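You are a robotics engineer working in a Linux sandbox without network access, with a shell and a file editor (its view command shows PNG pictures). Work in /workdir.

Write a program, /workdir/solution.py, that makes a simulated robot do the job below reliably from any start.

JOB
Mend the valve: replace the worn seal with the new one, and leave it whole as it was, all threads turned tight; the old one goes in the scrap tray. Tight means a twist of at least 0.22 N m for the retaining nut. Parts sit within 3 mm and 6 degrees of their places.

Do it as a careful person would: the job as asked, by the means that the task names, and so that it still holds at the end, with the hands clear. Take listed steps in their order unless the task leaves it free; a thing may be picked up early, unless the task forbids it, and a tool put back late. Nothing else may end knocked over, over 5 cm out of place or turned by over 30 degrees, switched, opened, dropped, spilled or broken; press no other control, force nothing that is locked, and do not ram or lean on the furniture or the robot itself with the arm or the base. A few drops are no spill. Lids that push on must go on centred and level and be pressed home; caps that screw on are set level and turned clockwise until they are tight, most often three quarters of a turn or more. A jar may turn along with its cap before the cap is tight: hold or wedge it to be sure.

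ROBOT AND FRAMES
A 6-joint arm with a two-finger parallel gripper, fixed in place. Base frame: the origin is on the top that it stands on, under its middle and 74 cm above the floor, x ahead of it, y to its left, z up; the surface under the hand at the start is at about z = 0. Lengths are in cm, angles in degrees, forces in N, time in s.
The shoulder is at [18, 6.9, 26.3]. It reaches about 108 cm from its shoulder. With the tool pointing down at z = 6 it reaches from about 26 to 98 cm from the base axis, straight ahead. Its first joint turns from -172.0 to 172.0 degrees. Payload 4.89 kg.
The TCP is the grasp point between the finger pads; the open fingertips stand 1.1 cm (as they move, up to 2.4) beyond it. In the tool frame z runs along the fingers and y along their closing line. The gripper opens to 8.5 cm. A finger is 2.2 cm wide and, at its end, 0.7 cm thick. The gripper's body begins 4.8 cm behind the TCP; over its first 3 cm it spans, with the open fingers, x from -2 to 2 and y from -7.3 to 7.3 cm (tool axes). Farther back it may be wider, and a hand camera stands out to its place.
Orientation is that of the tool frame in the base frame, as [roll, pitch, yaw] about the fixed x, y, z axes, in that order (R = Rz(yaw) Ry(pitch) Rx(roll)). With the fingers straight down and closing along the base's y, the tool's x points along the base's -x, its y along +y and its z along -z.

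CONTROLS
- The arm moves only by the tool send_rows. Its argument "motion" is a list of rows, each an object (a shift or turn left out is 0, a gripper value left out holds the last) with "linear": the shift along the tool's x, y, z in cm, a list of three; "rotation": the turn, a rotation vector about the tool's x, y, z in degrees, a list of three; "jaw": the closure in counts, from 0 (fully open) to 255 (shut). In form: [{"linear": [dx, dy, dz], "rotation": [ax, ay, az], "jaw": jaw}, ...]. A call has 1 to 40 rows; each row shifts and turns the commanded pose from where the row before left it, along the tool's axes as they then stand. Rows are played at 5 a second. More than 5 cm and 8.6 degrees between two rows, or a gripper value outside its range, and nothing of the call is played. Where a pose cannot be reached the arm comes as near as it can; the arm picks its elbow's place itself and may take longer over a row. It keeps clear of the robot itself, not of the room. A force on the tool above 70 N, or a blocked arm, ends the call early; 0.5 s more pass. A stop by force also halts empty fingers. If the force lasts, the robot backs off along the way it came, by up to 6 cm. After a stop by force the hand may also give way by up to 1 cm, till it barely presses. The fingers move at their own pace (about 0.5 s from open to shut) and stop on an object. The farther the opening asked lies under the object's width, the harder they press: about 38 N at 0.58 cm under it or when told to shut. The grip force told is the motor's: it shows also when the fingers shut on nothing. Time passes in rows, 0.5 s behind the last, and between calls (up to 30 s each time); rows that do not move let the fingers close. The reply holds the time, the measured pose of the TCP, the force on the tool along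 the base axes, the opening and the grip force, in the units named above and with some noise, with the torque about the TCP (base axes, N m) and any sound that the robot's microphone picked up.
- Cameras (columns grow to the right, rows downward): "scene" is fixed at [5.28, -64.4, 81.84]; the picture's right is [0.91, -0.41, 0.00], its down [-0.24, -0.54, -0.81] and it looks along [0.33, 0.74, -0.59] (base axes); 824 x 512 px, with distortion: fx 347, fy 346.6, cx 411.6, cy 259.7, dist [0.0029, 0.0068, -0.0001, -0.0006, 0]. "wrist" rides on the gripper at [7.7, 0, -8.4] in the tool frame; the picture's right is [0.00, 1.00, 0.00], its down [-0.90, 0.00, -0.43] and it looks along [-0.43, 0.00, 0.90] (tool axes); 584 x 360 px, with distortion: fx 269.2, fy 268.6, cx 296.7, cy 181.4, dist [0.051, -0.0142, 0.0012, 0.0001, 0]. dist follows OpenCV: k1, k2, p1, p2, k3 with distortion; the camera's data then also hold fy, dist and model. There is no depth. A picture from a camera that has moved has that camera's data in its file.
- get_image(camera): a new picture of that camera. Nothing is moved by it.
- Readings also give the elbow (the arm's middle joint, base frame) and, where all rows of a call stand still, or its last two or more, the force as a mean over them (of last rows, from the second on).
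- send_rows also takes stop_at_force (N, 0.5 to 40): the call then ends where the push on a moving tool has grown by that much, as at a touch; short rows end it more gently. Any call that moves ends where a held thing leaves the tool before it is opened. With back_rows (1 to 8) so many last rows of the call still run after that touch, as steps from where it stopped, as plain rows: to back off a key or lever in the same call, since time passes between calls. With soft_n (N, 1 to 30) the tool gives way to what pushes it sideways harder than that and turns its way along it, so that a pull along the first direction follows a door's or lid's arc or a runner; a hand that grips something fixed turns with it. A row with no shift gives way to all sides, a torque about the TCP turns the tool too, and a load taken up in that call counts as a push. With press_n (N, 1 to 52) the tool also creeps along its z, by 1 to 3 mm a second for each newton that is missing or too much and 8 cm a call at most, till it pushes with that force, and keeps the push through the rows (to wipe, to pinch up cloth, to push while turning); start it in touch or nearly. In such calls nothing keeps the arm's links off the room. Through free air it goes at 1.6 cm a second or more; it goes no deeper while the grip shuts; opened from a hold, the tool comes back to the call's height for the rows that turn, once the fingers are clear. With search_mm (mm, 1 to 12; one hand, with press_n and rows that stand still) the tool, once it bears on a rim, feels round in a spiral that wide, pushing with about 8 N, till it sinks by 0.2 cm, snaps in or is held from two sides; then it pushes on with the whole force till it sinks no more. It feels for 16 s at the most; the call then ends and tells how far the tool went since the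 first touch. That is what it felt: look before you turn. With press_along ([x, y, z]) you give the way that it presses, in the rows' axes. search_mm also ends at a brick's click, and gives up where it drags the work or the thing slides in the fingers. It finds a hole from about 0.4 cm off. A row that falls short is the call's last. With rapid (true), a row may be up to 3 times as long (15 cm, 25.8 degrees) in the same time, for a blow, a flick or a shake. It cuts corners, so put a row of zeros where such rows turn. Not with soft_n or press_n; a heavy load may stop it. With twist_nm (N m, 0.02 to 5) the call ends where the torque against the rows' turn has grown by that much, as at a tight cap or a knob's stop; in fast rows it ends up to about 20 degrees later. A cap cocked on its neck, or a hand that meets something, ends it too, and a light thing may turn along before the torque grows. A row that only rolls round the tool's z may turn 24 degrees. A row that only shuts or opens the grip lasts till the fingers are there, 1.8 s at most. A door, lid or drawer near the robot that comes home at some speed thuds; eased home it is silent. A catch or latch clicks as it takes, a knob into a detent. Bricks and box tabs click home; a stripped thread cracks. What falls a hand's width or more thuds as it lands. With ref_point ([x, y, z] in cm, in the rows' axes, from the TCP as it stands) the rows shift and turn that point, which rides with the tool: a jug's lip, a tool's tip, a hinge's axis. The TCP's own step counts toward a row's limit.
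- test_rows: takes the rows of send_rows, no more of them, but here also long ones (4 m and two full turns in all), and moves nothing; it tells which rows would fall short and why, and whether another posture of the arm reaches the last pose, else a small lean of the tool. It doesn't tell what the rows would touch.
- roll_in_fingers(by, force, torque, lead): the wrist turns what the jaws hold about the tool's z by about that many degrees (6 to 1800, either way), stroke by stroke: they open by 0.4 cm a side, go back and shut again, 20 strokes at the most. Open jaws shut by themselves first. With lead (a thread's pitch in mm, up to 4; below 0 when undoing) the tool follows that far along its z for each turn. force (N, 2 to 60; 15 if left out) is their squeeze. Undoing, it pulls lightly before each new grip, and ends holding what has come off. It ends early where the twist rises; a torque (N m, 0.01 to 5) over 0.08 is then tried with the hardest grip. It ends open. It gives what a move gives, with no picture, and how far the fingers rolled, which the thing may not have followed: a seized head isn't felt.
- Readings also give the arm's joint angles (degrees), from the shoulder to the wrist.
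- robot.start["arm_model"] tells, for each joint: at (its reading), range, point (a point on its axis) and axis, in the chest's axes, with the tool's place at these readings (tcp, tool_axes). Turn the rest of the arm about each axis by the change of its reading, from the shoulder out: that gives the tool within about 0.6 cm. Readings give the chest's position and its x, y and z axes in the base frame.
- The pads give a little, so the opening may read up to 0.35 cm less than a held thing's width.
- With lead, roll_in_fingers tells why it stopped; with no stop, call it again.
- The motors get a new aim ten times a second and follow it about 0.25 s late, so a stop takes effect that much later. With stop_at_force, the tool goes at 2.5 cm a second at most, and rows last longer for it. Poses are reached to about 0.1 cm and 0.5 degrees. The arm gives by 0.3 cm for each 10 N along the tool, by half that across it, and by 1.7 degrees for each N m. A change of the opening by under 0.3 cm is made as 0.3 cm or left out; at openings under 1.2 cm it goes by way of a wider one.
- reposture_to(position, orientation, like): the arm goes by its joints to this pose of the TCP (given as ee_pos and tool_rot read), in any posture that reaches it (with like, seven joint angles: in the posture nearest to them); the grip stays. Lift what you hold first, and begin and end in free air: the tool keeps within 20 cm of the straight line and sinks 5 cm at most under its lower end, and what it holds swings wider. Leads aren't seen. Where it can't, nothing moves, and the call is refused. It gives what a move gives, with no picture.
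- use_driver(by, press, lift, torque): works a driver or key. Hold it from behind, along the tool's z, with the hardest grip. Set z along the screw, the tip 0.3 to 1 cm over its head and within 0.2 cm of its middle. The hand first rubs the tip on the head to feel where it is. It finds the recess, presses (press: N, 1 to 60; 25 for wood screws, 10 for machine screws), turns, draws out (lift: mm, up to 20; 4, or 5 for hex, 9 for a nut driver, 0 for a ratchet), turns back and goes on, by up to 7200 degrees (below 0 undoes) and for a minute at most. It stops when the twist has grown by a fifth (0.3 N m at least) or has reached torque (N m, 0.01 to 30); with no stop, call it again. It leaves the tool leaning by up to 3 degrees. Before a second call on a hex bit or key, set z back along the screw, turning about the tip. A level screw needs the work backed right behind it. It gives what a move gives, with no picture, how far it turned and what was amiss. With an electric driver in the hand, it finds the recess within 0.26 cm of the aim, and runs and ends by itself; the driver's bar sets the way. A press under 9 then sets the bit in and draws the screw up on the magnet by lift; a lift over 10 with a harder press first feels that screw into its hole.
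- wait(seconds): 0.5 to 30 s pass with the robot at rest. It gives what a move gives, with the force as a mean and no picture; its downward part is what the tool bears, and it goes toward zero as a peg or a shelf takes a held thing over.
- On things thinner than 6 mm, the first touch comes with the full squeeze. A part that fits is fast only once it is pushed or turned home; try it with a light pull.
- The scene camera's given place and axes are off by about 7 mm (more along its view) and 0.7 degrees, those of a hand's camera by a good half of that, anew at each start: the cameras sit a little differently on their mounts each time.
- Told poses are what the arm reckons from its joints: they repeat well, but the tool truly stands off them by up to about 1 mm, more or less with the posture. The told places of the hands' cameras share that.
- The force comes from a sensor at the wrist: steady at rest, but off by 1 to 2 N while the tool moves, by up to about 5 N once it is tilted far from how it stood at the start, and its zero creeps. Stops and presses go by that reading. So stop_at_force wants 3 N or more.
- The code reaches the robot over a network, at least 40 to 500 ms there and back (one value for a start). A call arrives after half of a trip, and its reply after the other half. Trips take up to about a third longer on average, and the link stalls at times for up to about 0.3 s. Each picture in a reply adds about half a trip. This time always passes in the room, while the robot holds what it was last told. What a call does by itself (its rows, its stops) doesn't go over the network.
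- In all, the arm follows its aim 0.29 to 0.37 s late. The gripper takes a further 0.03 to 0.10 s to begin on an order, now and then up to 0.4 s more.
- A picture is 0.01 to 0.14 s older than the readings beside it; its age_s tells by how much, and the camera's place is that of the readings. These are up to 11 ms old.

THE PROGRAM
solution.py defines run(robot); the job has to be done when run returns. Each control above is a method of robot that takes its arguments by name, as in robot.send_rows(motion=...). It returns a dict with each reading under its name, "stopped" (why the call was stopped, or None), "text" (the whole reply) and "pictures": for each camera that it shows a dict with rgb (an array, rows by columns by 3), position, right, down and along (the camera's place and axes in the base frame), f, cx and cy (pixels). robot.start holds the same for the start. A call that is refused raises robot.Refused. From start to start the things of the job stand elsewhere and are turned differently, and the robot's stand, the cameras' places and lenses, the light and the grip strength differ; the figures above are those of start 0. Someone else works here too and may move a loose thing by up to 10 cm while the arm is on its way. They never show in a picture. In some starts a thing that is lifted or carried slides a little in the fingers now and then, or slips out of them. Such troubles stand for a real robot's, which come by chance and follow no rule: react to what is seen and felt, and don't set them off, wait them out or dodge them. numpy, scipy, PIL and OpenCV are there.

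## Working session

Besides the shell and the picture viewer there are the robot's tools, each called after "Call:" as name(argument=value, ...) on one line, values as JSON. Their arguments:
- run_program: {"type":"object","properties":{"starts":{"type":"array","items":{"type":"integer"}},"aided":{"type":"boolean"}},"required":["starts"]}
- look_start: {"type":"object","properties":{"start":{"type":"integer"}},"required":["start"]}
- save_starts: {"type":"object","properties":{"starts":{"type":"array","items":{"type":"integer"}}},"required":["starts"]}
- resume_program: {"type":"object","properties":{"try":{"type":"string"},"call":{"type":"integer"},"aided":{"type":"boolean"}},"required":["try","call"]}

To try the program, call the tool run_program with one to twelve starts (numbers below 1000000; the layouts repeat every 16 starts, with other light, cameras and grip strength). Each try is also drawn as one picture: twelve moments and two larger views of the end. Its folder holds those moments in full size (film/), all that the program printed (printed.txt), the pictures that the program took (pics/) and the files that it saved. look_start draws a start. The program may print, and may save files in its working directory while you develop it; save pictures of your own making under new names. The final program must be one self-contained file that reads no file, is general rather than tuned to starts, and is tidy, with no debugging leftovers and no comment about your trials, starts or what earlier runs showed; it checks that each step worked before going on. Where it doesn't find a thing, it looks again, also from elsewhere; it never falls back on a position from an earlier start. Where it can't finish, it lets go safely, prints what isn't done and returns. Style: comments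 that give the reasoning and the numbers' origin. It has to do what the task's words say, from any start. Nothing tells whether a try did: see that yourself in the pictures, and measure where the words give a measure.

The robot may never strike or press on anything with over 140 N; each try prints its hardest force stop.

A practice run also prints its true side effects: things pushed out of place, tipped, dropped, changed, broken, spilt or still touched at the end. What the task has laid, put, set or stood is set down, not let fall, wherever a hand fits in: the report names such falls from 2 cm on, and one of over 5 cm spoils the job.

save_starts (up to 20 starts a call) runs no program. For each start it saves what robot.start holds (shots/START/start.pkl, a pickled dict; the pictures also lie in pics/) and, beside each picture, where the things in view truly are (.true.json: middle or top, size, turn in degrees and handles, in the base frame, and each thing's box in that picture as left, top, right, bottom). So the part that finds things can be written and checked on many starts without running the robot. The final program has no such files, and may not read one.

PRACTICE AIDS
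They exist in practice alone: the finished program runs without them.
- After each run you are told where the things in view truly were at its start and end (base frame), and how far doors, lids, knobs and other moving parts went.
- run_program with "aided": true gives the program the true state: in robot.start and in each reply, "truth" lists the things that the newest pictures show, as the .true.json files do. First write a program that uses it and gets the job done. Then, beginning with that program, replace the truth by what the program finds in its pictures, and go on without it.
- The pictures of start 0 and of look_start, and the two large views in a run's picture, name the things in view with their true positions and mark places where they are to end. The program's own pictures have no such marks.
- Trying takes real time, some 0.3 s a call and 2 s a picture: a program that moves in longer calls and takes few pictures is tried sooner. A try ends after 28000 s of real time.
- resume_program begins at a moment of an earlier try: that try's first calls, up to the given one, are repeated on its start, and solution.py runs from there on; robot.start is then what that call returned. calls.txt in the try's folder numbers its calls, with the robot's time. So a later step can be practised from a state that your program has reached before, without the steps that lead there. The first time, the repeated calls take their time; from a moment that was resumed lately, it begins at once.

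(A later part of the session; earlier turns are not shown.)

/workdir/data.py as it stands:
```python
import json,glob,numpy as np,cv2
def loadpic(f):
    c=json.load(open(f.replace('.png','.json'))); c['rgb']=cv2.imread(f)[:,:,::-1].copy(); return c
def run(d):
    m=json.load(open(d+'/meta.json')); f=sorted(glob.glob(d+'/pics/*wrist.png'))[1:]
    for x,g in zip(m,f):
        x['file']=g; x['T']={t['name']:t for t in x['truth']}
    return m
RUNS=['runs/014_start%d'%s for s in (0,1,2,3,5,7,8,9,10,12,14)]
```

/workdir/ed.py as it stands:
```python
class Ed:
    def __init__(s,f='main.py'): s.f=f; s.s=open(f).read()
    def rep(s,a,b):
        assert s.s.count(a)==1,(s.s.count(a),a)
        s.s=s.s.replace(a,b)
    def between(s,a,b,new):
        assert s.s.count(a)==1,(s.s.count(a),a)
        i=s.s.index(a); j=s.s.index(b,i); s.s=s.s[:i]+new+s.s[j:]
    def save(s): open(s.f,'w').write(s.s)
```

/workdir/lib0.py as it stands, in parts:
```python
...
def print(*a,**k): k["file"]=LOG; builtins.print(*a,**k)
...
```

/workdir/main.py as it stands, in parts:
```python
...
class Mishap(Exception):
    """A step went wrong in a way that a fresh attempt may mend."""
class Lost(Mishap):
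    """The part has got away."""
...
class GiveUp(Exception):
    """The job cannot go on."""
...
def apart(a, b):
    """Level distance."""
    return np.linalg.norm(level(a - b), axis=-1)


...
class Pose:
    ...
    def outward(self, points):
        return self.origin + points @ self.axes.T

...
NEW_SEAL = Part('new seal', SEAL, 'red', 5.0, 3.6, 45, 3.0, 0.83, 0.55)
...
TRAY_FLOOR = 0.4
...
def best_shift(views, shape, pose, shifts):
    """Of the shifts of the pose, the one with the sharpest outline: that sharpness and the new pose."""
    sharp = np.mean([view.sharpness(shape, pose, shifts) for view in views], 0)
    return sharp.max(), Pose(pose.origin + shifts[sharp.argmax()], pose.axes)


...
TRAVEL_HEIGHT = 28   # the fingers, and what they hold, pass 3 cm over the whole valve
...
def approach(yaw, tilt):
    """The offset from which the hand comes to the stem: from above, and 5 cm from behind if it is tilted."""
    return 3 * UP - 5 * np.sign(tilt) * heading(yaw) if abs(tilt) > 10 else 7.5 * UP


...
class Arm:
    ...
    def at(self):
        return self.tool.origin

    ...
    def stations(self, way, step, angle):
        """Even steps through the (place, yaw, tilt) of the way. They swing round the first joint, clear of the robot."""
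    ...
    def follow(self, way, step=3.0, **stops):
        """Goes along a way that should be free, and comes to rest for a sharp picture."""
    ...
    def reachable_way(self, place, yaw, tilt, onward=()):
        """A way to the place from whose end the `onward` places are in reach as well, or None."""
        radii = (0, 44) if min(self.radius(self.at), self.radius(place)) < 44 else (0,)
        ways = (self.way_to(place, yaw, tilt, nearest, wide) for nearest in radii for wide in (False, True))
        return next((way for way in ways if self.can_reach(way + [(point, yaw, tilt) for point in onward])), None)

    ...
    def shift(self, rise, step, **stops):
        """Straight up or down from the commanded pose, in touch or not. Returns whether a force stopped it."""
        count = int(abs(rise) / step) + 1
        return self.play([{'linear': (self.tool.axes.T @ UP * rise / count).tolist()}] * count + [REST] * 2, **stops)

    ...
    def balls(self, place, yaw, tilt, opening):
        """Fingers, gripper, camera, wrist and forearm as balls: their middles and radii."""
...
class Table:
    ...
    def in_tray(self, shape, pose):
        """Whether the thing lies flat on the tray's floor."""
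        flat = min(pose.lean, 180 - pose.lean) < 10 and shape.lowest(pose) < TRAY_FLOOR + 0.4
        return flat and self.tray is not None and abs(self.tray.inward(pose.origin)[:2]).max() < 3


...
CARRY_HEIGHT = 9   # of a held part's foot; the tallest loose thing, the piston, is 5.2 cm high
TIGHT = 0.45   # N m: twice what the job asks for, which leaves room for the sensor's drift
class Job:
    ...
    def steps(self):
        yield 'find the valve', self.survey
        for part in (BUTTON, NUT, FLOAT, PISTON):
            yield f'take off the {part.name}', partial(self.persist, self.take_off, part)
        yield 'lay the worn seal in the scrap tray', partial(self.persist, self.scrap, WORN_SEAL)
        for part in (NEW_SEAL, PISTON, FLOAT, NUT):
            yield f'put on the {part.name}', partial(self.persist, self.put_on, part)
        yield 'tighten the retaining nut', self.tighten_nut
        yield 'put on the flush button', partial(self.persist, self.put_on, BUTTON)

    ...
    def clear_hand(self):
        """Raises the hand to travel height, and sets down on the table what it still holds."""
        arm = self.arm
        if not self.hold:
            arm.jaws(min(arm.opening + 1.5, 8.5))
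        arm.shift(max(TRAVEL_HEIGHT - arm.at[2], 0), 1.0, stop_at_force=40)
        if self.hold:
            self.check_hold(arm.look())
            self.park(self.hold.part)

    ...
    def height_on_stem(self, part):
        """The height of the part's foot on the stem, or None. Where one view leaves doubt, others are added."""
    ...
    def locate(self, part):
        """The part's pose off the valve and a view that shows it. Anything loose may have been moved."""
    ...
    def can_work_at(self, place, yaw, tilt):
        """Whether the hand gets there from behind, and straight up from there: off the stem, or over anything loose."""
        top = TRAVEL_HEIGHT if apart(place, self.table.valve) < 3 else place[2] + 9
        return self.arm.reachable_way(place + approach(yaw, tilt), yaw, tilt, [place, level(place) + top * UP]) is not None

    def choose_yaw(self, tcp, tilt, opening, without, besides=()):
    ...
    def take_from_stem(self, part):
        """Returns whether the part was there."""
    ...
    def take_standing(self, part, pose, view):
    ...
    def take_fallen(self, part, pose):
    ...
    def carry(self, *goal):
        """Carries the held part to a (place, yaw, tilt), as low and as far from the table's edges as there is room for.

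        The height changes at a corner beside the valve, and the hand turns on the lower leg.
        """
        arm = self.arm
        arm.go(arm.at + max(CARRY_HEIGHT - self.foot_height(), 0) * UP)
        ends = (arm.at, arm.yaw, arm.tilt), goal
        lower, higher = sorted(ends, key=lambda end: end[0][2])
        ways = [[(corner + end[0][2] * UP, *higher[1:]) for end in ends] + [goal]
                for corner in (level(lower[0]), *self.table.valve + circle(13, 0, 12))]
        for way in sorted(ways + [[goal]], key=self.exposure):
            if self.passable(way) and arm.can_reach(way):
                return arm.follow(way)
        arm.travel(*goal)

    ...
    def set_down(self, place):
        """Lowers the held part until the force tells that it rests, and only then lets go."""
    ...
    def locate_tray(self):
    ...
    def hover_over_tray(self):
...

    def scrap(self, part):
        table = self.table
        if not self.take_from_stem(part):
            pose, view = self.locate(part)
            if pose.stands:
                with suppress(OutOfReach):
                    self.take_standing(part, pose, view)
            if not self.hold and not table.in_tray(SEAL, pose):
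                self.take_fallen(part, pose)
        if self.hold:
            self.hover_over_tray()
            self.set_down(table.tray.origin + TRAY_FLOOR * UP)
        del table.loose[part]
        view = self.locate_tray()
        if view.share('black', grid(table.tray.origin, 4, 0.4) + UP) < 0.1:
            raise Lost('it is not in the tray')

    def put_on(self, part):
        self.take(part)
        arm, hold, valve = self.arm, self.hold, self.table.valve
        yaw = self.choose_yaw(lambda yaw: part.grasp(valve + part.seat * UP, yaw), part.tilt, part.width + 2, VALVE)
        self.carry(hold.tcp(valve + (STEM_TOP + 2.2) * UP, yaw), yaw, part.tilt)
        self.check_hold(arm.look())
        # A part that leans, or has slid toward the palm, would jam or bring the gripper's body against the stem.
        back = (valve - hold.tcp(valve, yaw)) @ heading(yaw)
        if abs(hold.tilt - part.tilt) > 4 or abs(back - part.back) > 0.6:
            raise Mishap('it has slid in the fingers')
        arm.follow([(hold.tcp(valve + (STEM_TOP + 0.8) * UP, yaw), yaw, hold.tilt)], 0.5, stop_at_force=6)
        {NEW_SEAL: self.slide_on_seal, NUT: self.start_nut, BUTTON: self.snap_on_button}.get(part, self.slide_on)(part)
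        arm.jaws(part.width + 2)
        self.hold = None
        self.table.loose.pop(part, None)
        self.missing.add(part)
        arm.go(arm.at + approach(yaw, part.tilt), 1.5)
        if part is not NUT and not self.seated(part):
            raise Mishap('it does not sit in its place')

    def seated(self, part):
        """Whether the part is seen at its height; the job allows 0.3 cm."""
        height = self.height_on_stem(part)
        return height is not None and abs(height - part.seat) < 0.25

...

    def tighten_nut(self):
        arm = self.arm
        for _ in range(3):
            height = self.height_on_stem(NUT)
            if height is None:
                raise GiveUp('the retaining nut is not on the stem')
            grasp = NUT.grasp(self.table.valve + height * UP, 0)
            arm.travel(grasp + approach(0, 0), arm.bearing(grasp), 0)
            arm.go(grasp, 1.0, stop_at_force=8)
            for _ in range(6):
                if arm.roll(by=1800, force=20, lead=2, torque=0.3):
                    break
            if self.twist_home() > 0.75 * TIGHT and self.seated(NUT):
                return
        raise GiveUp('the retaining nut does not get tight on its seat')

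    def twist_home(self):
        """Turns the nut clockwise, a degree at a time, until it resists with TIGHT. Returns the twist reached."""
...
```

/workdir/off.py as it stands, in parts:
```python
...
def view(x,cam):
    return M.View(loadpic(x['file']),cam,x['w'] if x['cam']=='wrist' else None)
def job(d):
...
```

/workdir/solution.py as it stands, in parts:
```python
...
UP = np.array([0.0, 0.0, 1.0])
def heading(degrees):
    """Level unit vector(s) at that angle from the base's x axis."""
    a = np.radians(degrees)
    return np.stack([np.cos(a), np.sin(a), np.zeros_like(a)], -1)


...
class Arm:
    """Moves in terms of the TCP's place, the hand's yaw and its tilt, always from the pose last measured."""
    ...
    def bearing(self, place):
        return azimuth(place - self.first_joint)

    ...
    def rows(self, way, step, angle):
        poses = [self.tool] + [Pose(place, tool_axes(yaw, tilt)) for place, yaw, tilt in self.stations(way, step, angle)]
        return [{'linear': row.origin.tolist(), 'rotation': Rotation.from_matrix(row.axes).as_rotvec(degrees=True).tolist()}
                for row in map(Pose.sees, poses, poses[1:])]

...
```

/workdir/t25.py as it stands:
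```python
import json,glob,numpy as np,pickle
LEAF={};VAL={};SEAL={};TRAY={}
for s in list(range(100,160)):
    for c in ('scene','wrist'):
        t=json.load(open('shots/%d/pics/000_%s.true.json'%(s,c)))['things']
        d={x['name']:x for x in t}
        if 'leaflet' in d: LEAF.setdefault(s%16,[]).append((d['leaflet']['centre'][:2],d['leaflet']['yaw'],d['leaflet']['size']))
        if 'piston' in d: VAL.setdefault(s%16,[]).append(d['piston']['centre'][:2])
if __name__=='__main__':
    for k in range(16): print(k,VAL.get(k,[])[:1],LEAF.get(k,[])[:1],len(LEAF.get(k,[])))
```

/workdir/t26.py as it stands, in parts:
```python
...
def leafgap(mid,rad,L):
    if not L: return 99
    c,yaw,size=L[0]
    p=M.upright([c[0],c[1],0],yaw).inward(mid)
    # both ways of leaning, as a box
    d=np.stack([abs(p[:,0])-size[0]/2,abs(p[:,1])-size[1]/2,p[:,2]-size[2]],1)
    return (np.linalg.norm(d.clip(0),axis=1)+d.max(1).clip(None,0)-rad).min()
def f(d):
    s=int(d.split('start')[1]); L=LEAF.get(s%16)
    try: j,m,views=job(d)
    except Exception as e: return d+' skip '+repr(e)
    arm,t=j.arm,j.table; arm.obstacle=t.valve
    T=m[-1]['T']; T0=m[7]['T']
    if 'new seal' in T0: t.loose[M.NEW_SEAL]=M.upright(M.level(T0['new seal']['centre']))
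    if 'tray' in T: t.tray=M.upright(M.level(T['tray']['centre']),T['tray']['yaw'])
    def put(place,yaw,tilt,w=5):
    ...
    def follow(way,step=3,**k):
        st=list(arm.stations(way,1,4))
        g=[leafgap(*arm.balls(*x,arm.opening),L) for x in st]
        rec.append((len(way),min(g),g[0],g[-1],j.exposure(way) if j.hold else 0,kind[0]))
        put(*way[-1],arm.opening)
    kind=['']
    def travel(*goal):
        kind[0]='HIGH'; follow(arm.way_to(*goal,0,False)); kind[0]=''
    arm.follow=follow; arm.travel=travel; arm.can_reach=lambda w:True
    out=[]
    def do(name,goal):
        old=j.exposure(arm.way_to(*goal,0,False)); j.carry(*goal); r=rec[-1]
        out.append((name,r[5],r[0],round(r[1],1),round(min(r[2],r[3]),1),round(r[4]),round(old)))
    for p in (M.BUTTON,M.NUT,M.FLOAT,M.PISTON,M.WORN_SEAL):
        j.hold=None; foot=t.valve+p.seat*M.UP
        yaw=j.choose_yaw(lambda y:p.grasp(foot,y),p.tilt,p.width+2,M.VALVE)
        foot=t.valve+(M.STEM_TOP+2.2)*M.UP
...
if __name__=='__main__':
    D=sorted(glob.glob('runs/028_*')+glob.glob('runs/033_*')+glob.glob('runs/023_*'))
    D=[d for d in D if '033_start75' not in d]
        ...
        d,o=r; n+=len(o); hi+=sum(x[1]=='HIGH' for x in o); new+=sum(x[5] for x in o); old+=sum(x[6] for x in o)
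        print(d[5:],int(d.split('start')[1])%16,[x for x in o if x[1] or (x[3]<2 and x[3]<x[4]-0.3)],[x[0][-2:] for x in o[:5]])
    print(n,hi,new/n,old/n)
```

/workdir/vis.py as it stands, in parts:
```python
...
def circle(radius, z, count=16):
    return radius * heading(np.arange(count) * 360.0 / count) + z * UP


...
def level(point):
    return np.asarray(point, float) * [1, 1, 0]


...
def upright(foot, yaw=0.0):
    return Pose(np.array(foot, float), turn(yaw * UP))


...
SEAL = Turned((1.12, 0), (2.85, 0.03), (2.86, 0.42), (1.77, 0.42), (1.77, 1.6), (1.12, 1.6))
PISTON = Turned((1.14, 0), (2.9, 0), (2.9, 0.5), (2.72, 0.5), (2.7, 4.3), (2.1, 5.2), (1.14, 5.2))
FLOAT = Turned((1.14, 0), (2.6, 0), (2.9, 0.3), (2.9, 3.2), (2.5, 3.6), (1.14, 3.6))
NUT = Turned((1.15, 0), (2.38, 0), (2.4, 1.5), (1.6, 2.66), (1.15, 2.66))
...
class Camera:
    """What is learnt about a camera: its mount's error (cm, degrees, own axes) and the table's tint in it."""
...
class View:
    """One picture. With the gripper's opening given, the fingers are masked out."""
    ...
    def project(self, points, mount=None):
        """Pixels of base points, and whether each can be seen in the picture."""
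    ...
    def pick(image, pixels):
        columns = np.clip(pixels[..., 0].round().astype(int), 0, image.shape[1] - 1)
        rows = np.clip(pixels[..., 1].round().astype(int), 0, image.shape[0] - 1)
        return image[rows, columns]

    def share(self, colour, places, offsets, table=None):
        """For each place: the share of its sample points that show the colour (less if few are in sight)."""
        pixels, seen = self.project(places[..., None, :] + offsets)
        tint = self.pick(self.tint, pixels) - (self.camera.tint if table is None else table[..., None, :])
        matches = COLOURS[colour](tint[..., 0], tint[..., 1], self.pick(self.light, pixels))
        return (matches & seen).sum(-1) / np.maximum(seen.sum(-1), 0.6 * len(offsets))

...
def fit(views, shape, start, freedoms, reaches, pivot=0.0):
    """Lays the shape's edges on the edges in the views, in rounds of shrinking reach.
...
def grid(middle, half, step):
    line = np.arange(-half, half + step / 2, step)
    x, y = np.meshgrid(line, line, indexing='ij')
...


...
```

```bash
cd /workdir; n=$(grep -n "===== float put_on" runs/034_start68/log.txt | cut -d: -f1); sed -n "$n,+60p" runs/034_start68/log.txt | cut -c1-190; echo; tail -5 runs/034_start68/log.txt | cut -c1-200
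```

```text
===== float put_on
317 locate/jaws 820.6 [58.16, -13.15, 24.13] F [-0.1, 0.3, -0.1] Tz 0.02 w 8.53   
319 look_at/look_from 825.4 [57.34, -23.08, 30.0] F [0.1, 0.0, -0.5] Tz 0.0 w 8.53   
320 look ['look_from', 'look']
## locate float [61.92, -21.12, 0.0] ([0.02, 0.08, 0.0], 'lean', 0.0, 0)
## yaw 25 crowd 1.0
323 take_standing/travel 831.0 [58.48, -21.32, 9.35] F [1.2, -1.2, -3.7] Tz 0.12 w 8.53   
324 look ['take_standing', 'look']
325 take_standing/jaws 833.1 [58.48, -21.32, 9.37] F [1.4, -1.0, -3.6] Tz 0.12 w 7.84   
326 take_standing/go 837.2 [61.57, -21.2, 2.42] F [0.6, -1.1, -3.8] Tz 0.13 w 7.84   
## grip float ([0.11, 0.08, 0.0], 'lean', 0.0, 0)
327 grip/jaws 839.2 [61.56, -21.21, 2.47] F [1.2, -1.2, -1.9] Tz 0.14 w 5.74   
328 test would fall short: row 7, 8, 9 (row 7: the arm would meet the robot's body; short by 8.6 cm and 0.0 degrees; an
329 test would fall short: row 10, 11, 12 (row 10: the arm would meet the robot's body; short by 8.6 cm and 0.0 degrees
330 test would fall short: row 7, 8, 9 (row 7: the arm would meet the robot's body; short by 8.6 cm and 0.0 degrees; an
331 test would fall short: row 10, 11, 12 (row 10: the arm would meet the robot's body; short by 8.6 cm and 0.0 degrees
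## yaw -25 crowd 12.0
334 put_on/travel 845.9 [49.64, -2.8, 24.43] F [1.0, -1.3, -2.3] Tz 0.07 w 5.74 ([0.4, -0.3, -0.6], 1)  
335 look ['put_on', 'look']
## hold float ([0.03, 0.08, 0.01], 'lean', 1.0, 1)
336 persist/put_on 848.0 [49.52, -2.86, 23.27] F [1.2, -1.8, -2.7] Tz 0.12 w 5.74 ([0.4, -0.2, -0.6], 0)  
337 feed_down/shift 853.8 [49.57, -2.9, 14.22] F [1.3, -1.9, -0.7] Tz 0.09 w 5.74 ([0.3, -0.3, -0.6], 0)  stopped in row 25: the force on the tool changed b
338 put_on/jaws 855.5 [49.55, -2.9, 14.22] F [1.3, -1.7, -2.3] Tz 0.11 w 7.81 ([0.4, -0.2, -0.6], 0)  
339 put_on/go 857.4 [45.28, -0.51, 17.16] F [1.4, -1.7, -2.4] Tz 0.09 w 7.81   
340 test would fall short: row 1, 2, 3, 4, 5, 6, 7 (row 1: the arm would meet the robot's body; short by 10.8 cm and 0.
341 test would fall short: row 1 (row 1: the arm would meet the robot's body; short by 10.8 cm and 0.0 degrees; another
342 test would fall short: row 1, 2, 3, 4, 5, 6, 7 (row 1: the arm would meet the robot's body; short by 10.8 cm and 0.
343 test would fall short: row 1 (row 1: the arm would meet the robot's body; short by 10.8 cm and 0.0 degrees; another
344 test would fall short: row 1, 2, 3, 4, 5, 6, 7, 8, 9 (row 1: the arm would meet the robot's body; short by 10.8 cm 
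345 test would fall short: row 1 (row 1: the arm would meet the robot's body; short by 10.8 cm and 0.0 degrees; another
346 test would fall short: row 1, 2, 3, 4, 5, 6, 7, 8, 9 (row 1: the arm would meet the robot's body; short by 10.8 cm 
347 test would fall short: row 1 (row 1: the arm would meet the robot's body; short by 10.8 cm and 0.0 degrees; another
348 test would fall short: row 1, 2, 3, 4, 5, 6, 7 (row 1: the arm would meet the robot's body; short by 10.8 cm and 0.
349 test would fall short: row 1 (row 1: the arm would meet the robot's body; short by 10.8 cm and 0.0 degrees; another
350 test would fall short: row 1, 2, 3, 4, 5, 6, 7 (row 1: the arm would meet the robot's body; short by 10.8 cm and 0.
351 test would fall short: row 1 (row 1: the arm would meet the robot's body; short by 10.8 cm and 0.0 degrees; another
352 test would fall short: row 1, 2, 3, 4, 5, 6, 7, 8, 9 (row 1: the arm would meet the robot's body; short by 10.8 cm 
353 test would fall short: row 1 (row 1: the arm would meet the robot's body; short by 10.8 cm and 0.0 degrees; another
354 test would fall short: row 1, 2, 3, 4, 5, 6, 7, 8, 9 (row 1: the arm would meet the robot's body; short by 10.8 cm 
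355 test would fall short: row 1 (row 1: the arm would meet the robot's body; short by 10.8 cm and 0.0 degrees; another
356 test would fall short: row 1, 2, 3, 4, 5, 6, 7, 8, 9, 10 (row 1: the arm would meet the robot's body; short by 10.8
357 test would fall short: row 1 (row 1: the arm would meet the robot's body; short by 10.8 cm and 0.0 degrees; another
358 test would fall short: row 1, 2, 3, 4, 5, 6, 7, 8, 9, 10 (row 1: the arm would meet the robot's body; short by 10.8
359 test would fall short: row 1 (row 1: the arm would meet the robot's body; short by 10.8 cm and 0.0 degrees; another
360 test would fall short: row 1, 2, 3, 4, 5, 6, 7 (row 1: the arm would meet the robot's body; short by 10.8 cm and 0.
361 test would fall short: row 1 (row 1: the arm would meet the robot's body; short by 10.8 cm and 0.0 degrees; another
362 test would fall short: row 1, 2, 3, 4, 5, 6, 7 (row 1: the arm would meet the robot's body; short by 10.8 cm and 0.
363 test would fall short: row 1 (row 1: the arm would meet the robot's body; short by 10.8 cm and 0.0 degrees; another
364 test would fall short: row 1, 2, 3, 4, 5, 6 (row 1: the arm would meet the robot's body; short by 10.8 cm and 0.0 d
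365 test would fall short: row 1 (row 1: the arm would meet the robot's body; short by 10.8 cm and 0.0 degrees; another
366 test would fall short: row 1, 2, 3, 4, 5, 6 (row 1: the arm would meet the robot's body; short by 10.8 cm and 0.0 d
367 test would fall short: row 1 (row 1: the arm would meet the robot's body; short by 10.8 cm and 0.0 degrees; another
368 test would fall short: row 1, 2, 3, 4, 5, 6, 7, 8, 9 (row 1: the arm would meet the robot's body; short by 10.8 cm 
369 test would fall short: row 1 (row 1: the arm would meet the robot's body; short by 10.8 cm and 0.0 degrees; another
370 test would fall short: row 1, 2, 3, 4, 5, 6, 7, 8, 9 (row 1: the arm would meet the robot's body; short by 10.8 cm 
371 test would fall short: row 1 (row 1: the arm would meet the robot's body; short by 10.8 cm and 0.0 degrees; another
372 test would fall short: row 1, 2, 3, 4, 5, 6, 7 (row 1: the arm would meet the robot's body; short by 10.8 cm and 0.
373 test would fall short: row 1 (row 1: the arm would meet the robot's body; short by 10.8 cm and 0.0 degrees; another
374 test would fall short: row 1, 2, 3, 4, 5, 6, 7 (row 1: the arm would meet the robot's body; short by 10.8 cm and 0.
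375 test would fall short: row 1 (row 1: the arm would meet the robot's body; short by 10.8 cm and 0.0 degrees; another
376 test would fall short: row 1, 2, 3, 4, 5, 6 (row 1: the arm would meet the robot's body; short by 10.8 cm and 0.0 d

PRINT Stopped: the float failed 8 times. Not done: put on the float; put on the retaining nut; tighten the retaining nut; put on the flush button.
1250 clear_hand/jaws 1144.0 [45.29, -0.52, 17.15] F [1.6, -1.9, -2.5] Tz 0.09 w 8.53   
1251 clear_hand/shift 1145.0 [45.29, -0.52, 17.16] F [1.6, -1.9, -2.7] Tz 0.09 w 8.53  ['out of reach, approached as far as the arm can: row 1 (row 1'] 
1252 withdraw/shift 1146.1 [45.29, -0.52, 17.15] F [1.6, -1.9, -2.3] Tz 0.1 w 8.53  ['out of reach, approached as far as the arm can: row 1 (row 1'] 
cpu 33.883137217000005
```

```bash
cd /workdir; n=$(grep -n "===== worn seal" runs/034_start71/log.txt | cut -d: -f1); sed -n "$n,+22p" runs/034_start71/log.txt | cut -c1-190; echo; n=$(grep -n "===== worn seal" runs/034_start75/log.txt | cut -d: -f1); sed -n "$n,+50p" runs/034_start75/log.txt | cut -c1-170 | tail -36
```

```text
===== worn seal scrap
## yaw -25 crowd 21.7
99 take_from_stem/travel 392.1 [54.53, 8.59, 10.94] F [-0.6, 2.3, 1.4] Tz -0.22 w 6.8   
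100 take_from_stem/jaws 393.7 [54.52, 8.59, 10.94] F [-0.9, 2.7, 1.0] Tz -0.25 w 5.6   
101 take_from_stem/go 396.9 [59.15, 6.99, 8.02] F [-0.8, 3.3, 0.5] Tz -0.31 w 5.6   
## grip worn seal ([-0.03, -0.03, 0.0], 'lean', 0.0, 0)
102 grip/jaws 398.5 [59.14, 7.03, 8.05] F [-1.7, 5.1, 0.7] Tz -0.23 w 3.52   
103 take_from_stem/shift 406.9 [59.14, 7.04, 23.9] F [-0.7, 3.2, -0.5] Tz -0.32 w 2.15 ([1.0, -0.2, -2.6], 1)  
104 look ['take_from_stem', 'look']
## hold worn seal ([-0.15, -0.02, 0.38], 'lean', 0.0, 1)
105 test would fall short: row 6, 7, 8, 9 (row 6: joint 3 at its end (1 is at the shoulder); short by 2.6 cm and 10.0 d
106 test would fall short: row 10, 11, 12, 13 (row 10: joint 3 at its end (1 is at the shoulder); short by 7.1 cm and 0
107 test would fall short: row 6, 7, 8, 9, 10 (row 6: joint 3 at its end (1 is at the shoulder); short by 4.4 cm and 17
108 test would fall short: row 9, 10, 11, 12, 13, 14 (row 9: joint 3 at its end (1 is at the shoulder); short by 2.1 cm
## yaw 75 crowd 23.0
111 carry/travel 411.3 [85.2, 8.06, 27.92] F [-2.6, 0.7, 0.6] Tz -0.31 w 0.0 ([31.0, 17.0, -24.0], 70) ['heard: thud'] stopped in row 15: the held thing left the tool; t
PRINT worn seal: it slipped out of the fingers; trying again
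112 clear_hand/jaws 412.9 [85.19, 8.06, 27.92] F [-2.3, 0.6, 0.5] Tz -0.27 w 1.48   
113 clear_hand/shift 414.2 [85.19, 8.07, 28.02] F [-2.7, 0.5, -0.1] Tz -0.33 w 1.48   
## yaw 95 crowd 23.7
116 side_view/travel 418.0 [63.21, -5.79, 24.07] F [-2.8, -0.5, 0.5] Tz -0.2 w 1.48   
117 side_view/jaws 419.8 [63.21, -5.79, 24.07] F [-2.6, -0.7, 0.8] Tz -0.2 w 8.53   
118 look ['side_view', 'look']

130 test would fall short: row 8, 9, 10 (row 8: joint 3 at its end (1 is at the shoulder); short by 4.3 cm and 0.0 degr
## yaw 105 crowd 20.8
133 carry/travel 409.9 [84.44, 5.82, 12.35] F [1.4, -1.1, -0.1] Tz 0.09 w 2.51 ([-0.3, 0.8, -2.3], 0)  
## carry
134 look ['hover', 'look']
## hold worn seal ([0.06, -0.04, 0.2], 'lean', 0.0, 0)
135 scrap/set_down 414.0 [84.54, 5.69, 5.85] F [1.2, -1.0, 0.4] Tz 0.07 w 2.51 ([-0.2, 0.8, -2.3], 1)  
136 set_down/shift 417.1 [84.53, 5.64, 3.56] F [1.3, -1.6, 0.7] Tz 0.06 w 2.47 ([-0.3, 0.8, -2.4], 0)  stopped in row 12: the force on the tool changed b
137 set_down/jaws 418.7 [84.53, 5.63, 3.55] F [1.5, -1.6, 0.4] Tz 0.1 w 5.02 ([-0.3, 0.8, -2.3], 0)  
138 set_down/shift 420.9 [84.53, 5.66, 11.55] F [1.0, -1.2, 0.1] Tz 0.06 w 5.02   
140 look_at/look_from 425.3 [81.75, 0.86, 30.02] F [0.0, -0.3, -0.2] Tz 0.0 w 5.02   
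141 look ['look_from', 'look']
PRINT worn seal: it is not in the tray; trying again
142 clear_hand/jaws 427.3 [81.75, 0.85, 30.02] F [0.2, -0.1, -0.3] Tz 0.0 w 6.54   
143 clear_hand/shift 428.7 [81.75, 0.85, 30.02] F [0.2, -0.1, -0.3] Tz -0.01 w 6.54   
## yaw 15 crowd 23.3
146 side_view/travel 433.3 [43.3, 1.41, 24.02] F [0.8, 1.8, -1.1] Tz -0.05 w 6.54   
147 side_view/jaws 434.9 [43.3, 1.4, 24.02] F [0.9, 1.8, -1.0] Tz -0.05 w 8.51   
148 look ['side_view', 'look']
## stemfit worn seal 1 0 None
## height worn seal None [0.4, 2.0]
149 locate/jaws 436.7 [43.3, 1.4, 24.02] F [0.9, 1.9, -1.0] Tz -0.05 w 8.51   
151 suspects/look_from 439.2 [49.55, 6.1, 46.04] F [-0.6, 0.1, 0.5] Tz 0.01 w 8.51   
152 look ['look_from', 'look']
154 suspects/look_from 443.7 [68.48, 8.86, 44.0] F [-0.0, -0.4, 0.0] Tz -0.01 w 8.51   
155 look ['look_from', 'look']
157 suspects/look_from 450.8 [54.49, 6.74, 46.03] F [0.1, -0.2, -0.6] Tz -0.01 w 8.51   
158 look ['look_from', 'look']
160 suspects/look_from 453.5 [54.35, 6.72, 30.98] F [0.6, -0.7, -1.1] Tz 0.01 w 8.51   
161 look ['look_from', 'look']
163 suspects/look_from 458.5 [52.57, 6.59, 37.97] F [0.1, -0.2, -0.3] Tz -0.02 w 8.51   
164 look ['look_from', 'look']
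166 suspects/look_from 464.0 [54.45, 6.73, 28.11] F [-0.1, -0.4, -0.6] Tz 0.0 w 8.51   
167 look ['look_from', 'look']
169 suspects/look_from 469.5 [52.58, 6.45, 27.88] F [0.6, -0.3, 0.0] Tz -0.01 w 8.51   
170 look ['look_from', 'look']
```

```bash
cd /workdir; cat > t27.py <<'E'
from off import *
import sys
ims=[]
for d in sorted(glob.glob('runs/034_*')):
    try: j,m,views=job(d)
    except Exception as e: print(d,e); continue
    xs=[x for x in m if x['part']=='worn seal' and x['held'] is None and x['who']==['look_from','look'] and x['T']['worn seal']['centre'][2]<2]
    for x in xs[:1]:
        v=view(x,j.arm.camera); tr=M.level(x['T']['tray']['centre'])
        g=M.grid(tr,4,0.4)+M.UP
        c=np.array(x['T']['worn seal']['centre'])
        px=v.project(M.level(c)+M.circle(2.2,0.9))[0]
        sup,pose=M.fit([v],M.SEAL,M.best_shift([v],M.SEAL,M.upright(tr+0.4*M.UP),M.grid(0*M.UP,2.4,0.2))[1],M.SLIDE,(3,2))
        print(d,'black',v.share('black',g).round(2),'orange',v.share('orange',g).round(2),'light',np.median(v.pick(v.light,px)).round(2),'tint',np.median(v.pick(v.tint,px)-v.camera.tint,0).round(2),round(sup,2))
        p=v.project(tr[None])[0][0].astype(int); im=cv2.imread(x['file']); im=cv2.copyMakeBorder(im,70,70,70,70,0)
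        ims.append(cv2.resize(im[p[1]:p[1]+140,p[0]:p[0]+140],(280,280)))
while len(ims)%4: ims.append(ims[0]*0)
cv2.imwrite('tmp.png',np.vstack([np.hstack(ims[i:i+4]) for i in range(0,len(ims),4)]))
E
python3 t27.py
```

```text
runs/034_start102 black 0.21 orange 0.71 light -0.19 tint [-0.06  0.08] 0.7
runs/034_start118 black 0.18 orange 0.73 light -0.17 tint [-0.01  0.04] 0.73
runs/034_start64 black 0.21 orange 0.72 light -0.18 tint [-0.05  0.07] 0.7
runs/034_start66 black 0.18 orange 0.72 light -0.12 tint [-0.05  0.06] 0.64
runs/034_start68 black 0.19 orange 0.71 light -0.18 tint [-0.05  0.07] 0.74
runs/034_start69 black 0.15 orange 0.73 light -0.23 tint [0.01 0.04] 0.75
runs/034_start71 black 0.0 orange 1.0 light -0.75 tint [-0.16  0.2 ] 0.33
runs/034_start74 black 0.16 orange 0.73 light -0.09 tint [-0.05  0.08] 0.62
runs/034_start75 black 0.11 orange 0.73 light -0.12 tint [-0.01  0.06] 0.78
runs/034_start77 black 0.2 orange 0.71 light -0.2 tint [-0.02  0.05] 0.7
runs/034_start78 black 0.17 orange 0.73 light -0.12 tint [-0.04  0.07] 0.67
runs/034_start88 black 0.19 orange 0.73 light -0.16 tint [-0.05  0.08] 0.7
```

View /workdir/tmp.png

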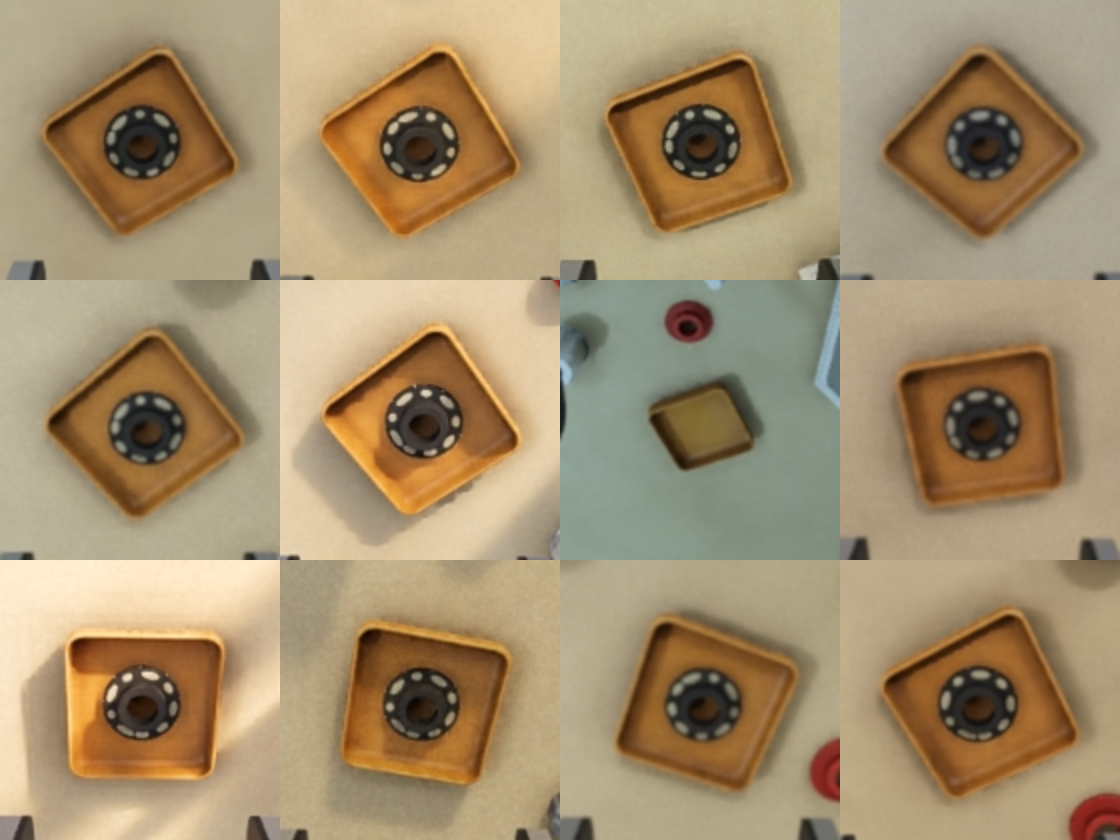

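```bash
cd /workdir; sed -n 336,342p runs/034_start68/calls.txt | cut -c1-150; cat main_v6.py > solution.py; cat >> solution.py <<'E'

def run(robot):
    print(robot.start['text'][:600])
    robot.start.setdefault('arm_model',{'point':[[18,0,0]]})
    arm=Arm(robot)
    print(arm.first_joint,arm.at,arm.yaw,arm.tilt,arm.bearing(arm.at))
    top=level(arm.at)+28*UP
    for name,way in dict(up=[(top,arm.yaw,45)],t0=[(top,arm.yaw,0)],t20=[(top,arm.yaw,20)],t30=[(top,arm.yaw,30)],untilt=[(arm.at,arm.yaw,30),(top,arm.yaw,0)],ym=[(top,arm.yaw-30,45)],yp=[(top,arm.yaw+30,45)],fw=[(top+3*heading(arm.yaw),arm.yaw,45)]).items():
        print(name,robot.test_rows(motion=arm.rows(way,1,3)[:40])['text'][:330])
E
```

```text
336 848.0 s send_rows
337 853.8 s send_rows
338 855.5 s send_rows
339 857.4 s send_rows
340 857.8 s test_rows
341 858.0 s test_rows
342 858.3 s test_rows
```

Call:
resume_program(try="034_start68", call=339, aided=true)

```text
start 68: the program ran to its end; ended at 860 s after 8 calls; force stops 0; side effects: none; picture: runs/035_start68/film.png
truly, at the start (base frame, cm): new seal middle [62.9, 2.4, 0.8], turned -66.0 degrees; piston middle [50.0, -3.2, 9.2], turned 0.0 degrees; float middle [50.0, -3.2, 13.6], turned 0.0 degrees; retaining nut middle [50.0, -3.2, 16.7], turned 0.0 degrees; flush button middle [50.0, -3.2, 20.0], turned 0.0 degrees; worn seal middle [50.0, -3.2, 5.8], turned 0.0 degrees; valve scrap top [75.2, -15.3, 0.4], turned -7.0 degrees
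truly, at the end (base frame, cm): new seal middle [50.0, -3.1, 5.8], turned -91.0 degrees; piston middle [50.0, -3.3, 9.2], turned -12.0 degrees; float middle [49.9, -3.1, 13.6], turned -66.0 degrees; retaining nut middle [53.9, -29.1, 1.4], turned -110.0 degrees; flush button middle [54.0, -19.2, 1.3], turned 2.0 degrees; worn seal middle [75.3, -15.0, 1.2], turned -52.0 degrees; valve scrap top [75.3, -15.3, 0.4], turned -7.0 degrees; leaflet middle [60.8, 27.2, 13.3], turned 8.0 degrees; scrap tray middle [75.3, -15.3, 1.1], turned -7.0 degrees
clock: 857.4
ee_pos: [45.27, -0.48, 17.19]
tool_rot: [-179.9, 45.1, 151.1]
contact_force: [1.4, -1.7, -2.4]
ft_torque: [0.07, -0.11, 0.09]
grip_width: 7.81
grip_force: 0.1
joint angles: [-13.9, 18.9, 0.0, 160.0, 223.0, 100.7, 10.7]
elbow: [19.62, -2.61, 66.5]
joints allow a turn about the tool's z of: [160.0, -180.0]
chest position: [-0.0, 0.0, 26.3]
chest axes: [[1.0, 0.0, 0.0], [0.0, 1.0, 0.0], [0.0, 0.0, 1.0]]
[6. 0. 0.] [45.27 -0.48 17.19] -28.97083401960906 45.1000653733108 -0.7002955095227199
up would fall short: row 1, 2, 3, 4, 5, 6, 7, 8, 9, 10, 11 (row 1: the arm would meet the robot's body; short by 1.0 cm and 0.0 degrees; another posture of the arm reaches the last pose)
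t0 every row is in reach
t20 every row is in reach
t30 every row is in reach
untilt every row is in reach
ym every row is in reach
yp would fall short: row 1, 2, 3, 4, 5, 6, 7, 8, 9, 10, 11 (row 1: the arm would meet the robot's body; short by 1.0 cm and 3.0 degrees; another posture of the arm reaches the last pose)
fw every row is in reach
```

```bash
cd /workdir; cat > e10.py <<'E'
from ed import Ed
e=Ed()
e.rep('''        arm.shift(max(TRAVEL_HEIGHT - arm.at[2], 0), 1.0, stop_at_force=40)
        if self.hold:
''','''        if not arm.shift(max(TRAVEL_HEIGHT - arm.at[2], 0), 1.0, stop_at_force=40) and arm.at[2] < TRAVEL_HEIGHT - 1:
            # With the elbow fully bent, a tilted hand can only rise by coming upright.
            arm.follow([(level(arm.at) + TRAVEL_HEIGHT * UP, arm.yaw, 0)], 1.0, stop_at_force=15)
        if self.hold:
''')
e.rep('''        """Whether the hand gets there from behind, and straight up from there: off the stem, or over anything loose."""
        top = TRAVEL_HEIGHT if apart(place, self.table.valve) < 3 else place[2] + 9
        return self.arm.reachable_way(place + approach(yaw, tilt), yaw, tilt, [place, level(place) + top * UP]) is not None
''','''        """Whether the hand gets there from behind with room to spare, and from there straight up, as far as it lifts."""
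        top = level(place) + UP * (TRAVEL_HEIGHT if apart(place, self.table.valve) < 3 else place[2] + CARRY_HEIGHT)
        return self.arm.reachable_way(place + 1.3 * approach(yaw, tilt), yaw, tilt, [place, top]) is not None
''')
e.between("    def scrap(self, part):","    def put_on(self, part):",'''    def scrap(self, part):
        table = self.table
        if not self.take_from_stem(part):
            pose, view = self.locate(part)
            if table.in_tray(SEAL, pose):
                del table.loose[part]
                return
            if pose.stands:
                with suppress(OutOfReach):
                    self.take_standing(part, pose, view)
            if not self.hold:
                self.take_fallen(part, pose)
        self.hover_over_tray()
        self.set_down(table.tray.origin + TRAY_FLOOR * UP)
        del table.loose[part]
        # The seal covers over a quarter of the floor's middle.
        view = self.locate_tray()
        if view.share('orange', grid(table.tray.origin, 4, 0.4) + UP) > 0.86:
            raise Lost('it is not in the tray')

''')
e.rep('''        for part in (NEW_SEAL, PISTON, FLOAT, NUT):
            yield f'put on the {part.name}', partial(self.persist, self.put_on, part)
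        yield 'tighten the retaining nut', self.tighten_nut
''','''        for part in (NEW_SEAL, PISTON, FLOAT):
            yield f'put on the {part.name}', partial(self.persist, self.put_on, part)
        yield 'screw the retaining nut on tight', partial(self.persist, self.screw_on, NUT)
''')
e.rep('''    def tighten_nut(self):
        arm = self.arm
        for _ in range(3):
            height = self.height_on_stem(NUT)
            if height is None:
                raise GiveUp('the retaining nut is not on the stem')
            grasp = NUT.grasp(''','''    def screw_on(self, part):
        arm = self.arm
        self.put_on(part)
        for _ in range(3):
            height = self.height_on_stem(part)
            if height is None:
                raise Lost('it is not on the stem')
            grasp = part.grasp(''')
e.rep('''            if self.twist_home() > 0.75 * TIGHT and self.seated(NUT):
                return
        raise GiveUp('the retaining nut does not get tight on its seat')''','''            if self.twist_home() > 0.75 * TIGHT and self.seated(part):
                return
        raise Mishap('it does not get tight on its seat')''')
e.rep('''        The height changes at a corner beside the valve, and the hand turns on the lower leg.
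''','''        The ways tried have a corner beside the valve, where the height changes, and turn the hand on one leg.
''')
e.rep('''        lower, higher = sorted(ends, key=lambda end: end[0][2])
        ways = [[(corner + end[0][2] * UP, *higher[1:]) for end in ends] + [goal]
                for corner in (level(lower[0]), *self.table.valve + circle(13, 0, 12))]
''','''        corners = [*self.table.valve + circle(13, 0, 12), *(level(place) for place, _, _ in ends)]
        ways = [[(corner + place[2] * UP, yaw, tilt) for place, _, _ in ends] + [goal]
                for corner, (_, yaw, tilt) in product(corners, ends)]
''')
e.save()
E
python3 e10.py
cat > t28.py <<'E'
from off import *
from t25 import LEAF
ims=[]
for s in (100,106,112,107):
    f='shots/%d/pics/000_scene.png'%s; v=M.View(loadpic(f),M.Camera()); im=cv2.imread(f)
    c,yaw,size=LEAF[s%16][0]; P=M.upright([c[0],c[1],0],yaw)
    for x in (-21,21):
        pts=P.outward(np.array([(x,-9.65,0),(x,3.85,26.5),(x,9.65,26.5),(x,9.65,0)]))
        cv2.polylines(im,[v.project(pts)[0].round().astype(np.int32)],True,(0,0,255),1)
    ims.append(im)
cv2.imwrite('tmp.png',np.vstack([np.hstack(ims[:2]),np.hstack(ims[2:])]))
E
python3 t28.py
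```

```text
(no output)
```

View /workdir/tmp.png

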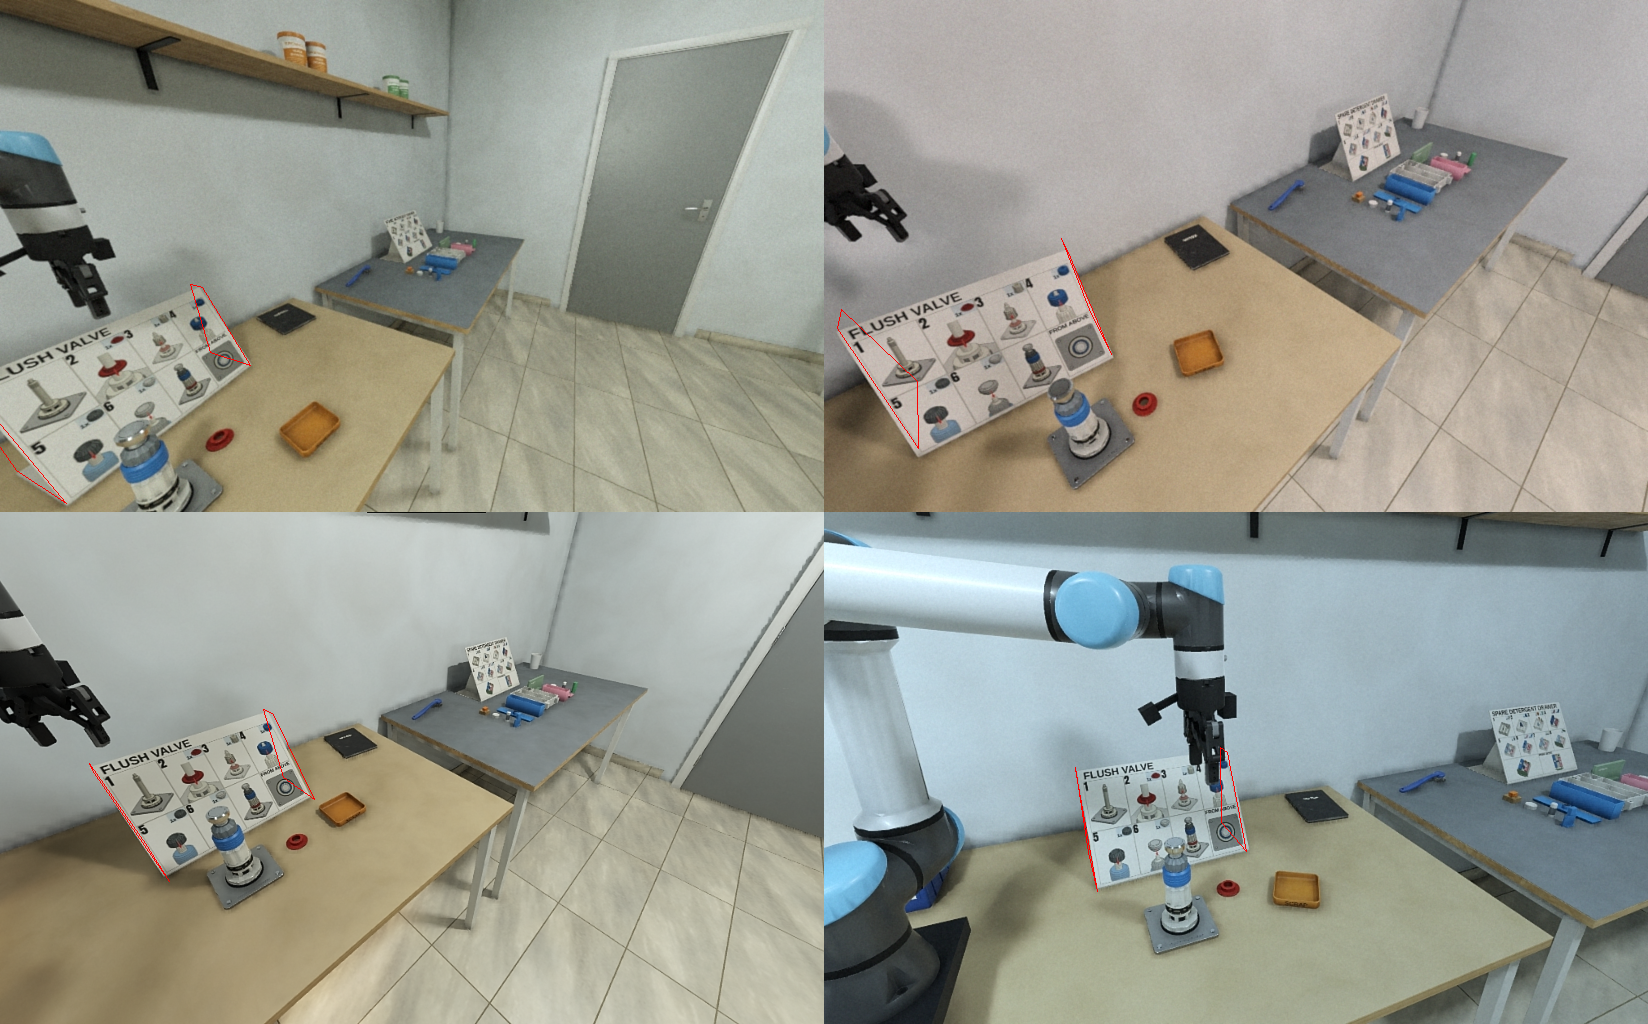

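```bash
cd /workdir; python3 - <<'E'
from ed import Ed
e=Ed('t26.py')
e.between("    # both ways","def f(d):",'''    poly=np.array([(-9.65,0),(0,26.5),(4,26.5),(9.65,0)],np.float32)
    d2=np.array([-cv2.pointPolygonTest(poly,(float(y),float(z)),True) for y,z in p[:,1:]])
    d=np.stack([abs(p[:,0])-size[0]/2,d2],1)
    return float((np.linalg.norm(d.clip(0),axis=1)+d.max(1).clip(None,0)-rad).min())
LEAF[14]=[([66.2,16.2],8,[42,19.3,26.5])]
def span(arm,place,yaw,tilt):
    end=arm.balls(place,yaw,tilt,5)[0][-4]
    return np.linalg.norm(arm.first_joint+26.3*M.UP-end)
''')
e.rep("arm.can_reach=lambda w:True","del arm.reachable_way; arm.can_reach=lambda w:all(14.6<span(arm,*x)<81 for x in arm.stations(w,12,30))")
e.rep("D=sorted(glob.glob('runs/028_*')+glob.glob('runs/033_*')+glob.glob('runs/023_*'))","D=sorted(sum((glob.glob('runs/%s_*'%k) for k in sys.argv[1:]),[]))")
e.rep("[x for x in o if x[1] or (x[3]<2 and x[3]<x[4]-0.3)],[x[0][-2:] for x in o[:5]])","[x for x in o if x[1] or (x[3]<4 and x[3]<x[4]-0.3)],[x[0][-2:] for x in o[:5]],[x[5] for x in o])")
e.save()
E
time python3 t26.py 034
```

```text
034_start102 6 [('off float in15', 'HIGH', 3, 15.2, 15.2, 1330, 1330), ('off worn  in20', 'HIGH', 3, 14.9, 14.9, 1048, 1048)] ['30', '24', '15', '11', '20'] [330, 366, 1330, 1168, 1048, 1027, 475, 397, 379, 344]
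034_start118 6 [('off float in16', 'HIGH', 3, 15.2, 15.2, 1242, 1242)] ['22', '34', '16', '12', '21'] [345, 299, 1242, 1055, 750, 304, 766, 379, 312, 358]
034_start64 0 [('off worn  in25', 'HIGH', 3, 13.6, 13.6, 908, 908)] ['15', '15', '27', '18', '25'] [434, 479, 345, 380, 908, 380, 393, 359, 491, 446]
034_start66 2 [('off pisto in11', 'HIGH', 3, 18.5, 18.5, 1166, 1166), ('off worn  in14', 'HIGH', 3, 9.3, 9.3, 1205, 1205), ('on new s', 'HIGH', 3, 13.3, 13.3, 599, 605), ('on pisto', 'HIGH', 3, 18.1, 18.1, 1175, 1196), ('on float', 'HIGH', 3, 16.5, 16.5, 1150, 1164)] ['18', '18', '18', '11', '14'] [374, 380, 536, 1166, 1205, 599, 1175, 1150, 390, 385]
034_start68 4 [('on new s', 'HIGH', 3, 9.6, 9.6, 953, 959)] ['14', '22', '20', '16', '17'] [505, 473, 359, 413, 387, 953, 587, 371, 486, 515]
034_start69 5 [('off pisto in20', 'HIGH', 3, 6.4, 6.4, 1709, 1709)] ['28', '18', '13', '20', '16'] [325, 425, 387, 1709, 384, 349, 377, 396, 437, 338]
034_start71 7 [('off float in14', 'HIGH', 3, 13.6, 13.6, 1095, 1095), ('on float', 'HIGH', 3, 19.8, 19.8, 1139, 1157)] ['14', '24', '14', '14', '18'] [479, 338, 1095, 417, 744, 450, 428, 1139, 351, 490]
034_start74 10 [('off pisto in18', '', 3, 3.6, 5.3, 363, 1047), ('on pisto', '', 3, 3.6, 5.2, 376, 1073)] ['14', '15', '16', '18', '27'] [481, 436, 378, 363, 382, 390, 376, 393, 447, 492]
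034_start75 11 [('off float in12', 'HIGH', 3, 24.0, 24.0, 1218, 1218), ('on new s', 'HIGH', 3, 10.6, 10.6, 626, 631), ('on float', 'HIGH', 3, 23.7, 23.7, 1228, 1249)] ['16', '20', '12', '31', '20'] [407, 425, 1218, 353, 395, 626, 367, 1228, 520, 419]
034_start77 13 [('on float', 'HIGH', 3, 20.9, 20.9, 1333, 1350)] ['26', '19', '14', 'n9', '22'] [568, 360, 390, 459, 376, 368, 468, 1333, 373, 581]
034_start78 14 [('off pisto in11', 'HIGH', 3, 12.7, 12.7, 2141, 2141), ('on pisto', 'HIGH', 3, 11.4, 11.4, 1030, 1050)] ['21', '11', '22', '11', '20'] [352, 513, 847, 2141, 638, 381, 1030, 367, 523, 364]
034_start88 8 [] ['24', '27', '19', '30', '23'] [316, 307, 338, 282, 433, 307, 308, 347, 318, 326]
120 19 554.7166666666667 959.6666666666666
real	0m47.568s
user	1m33.461s
sys	0m0.437s
```

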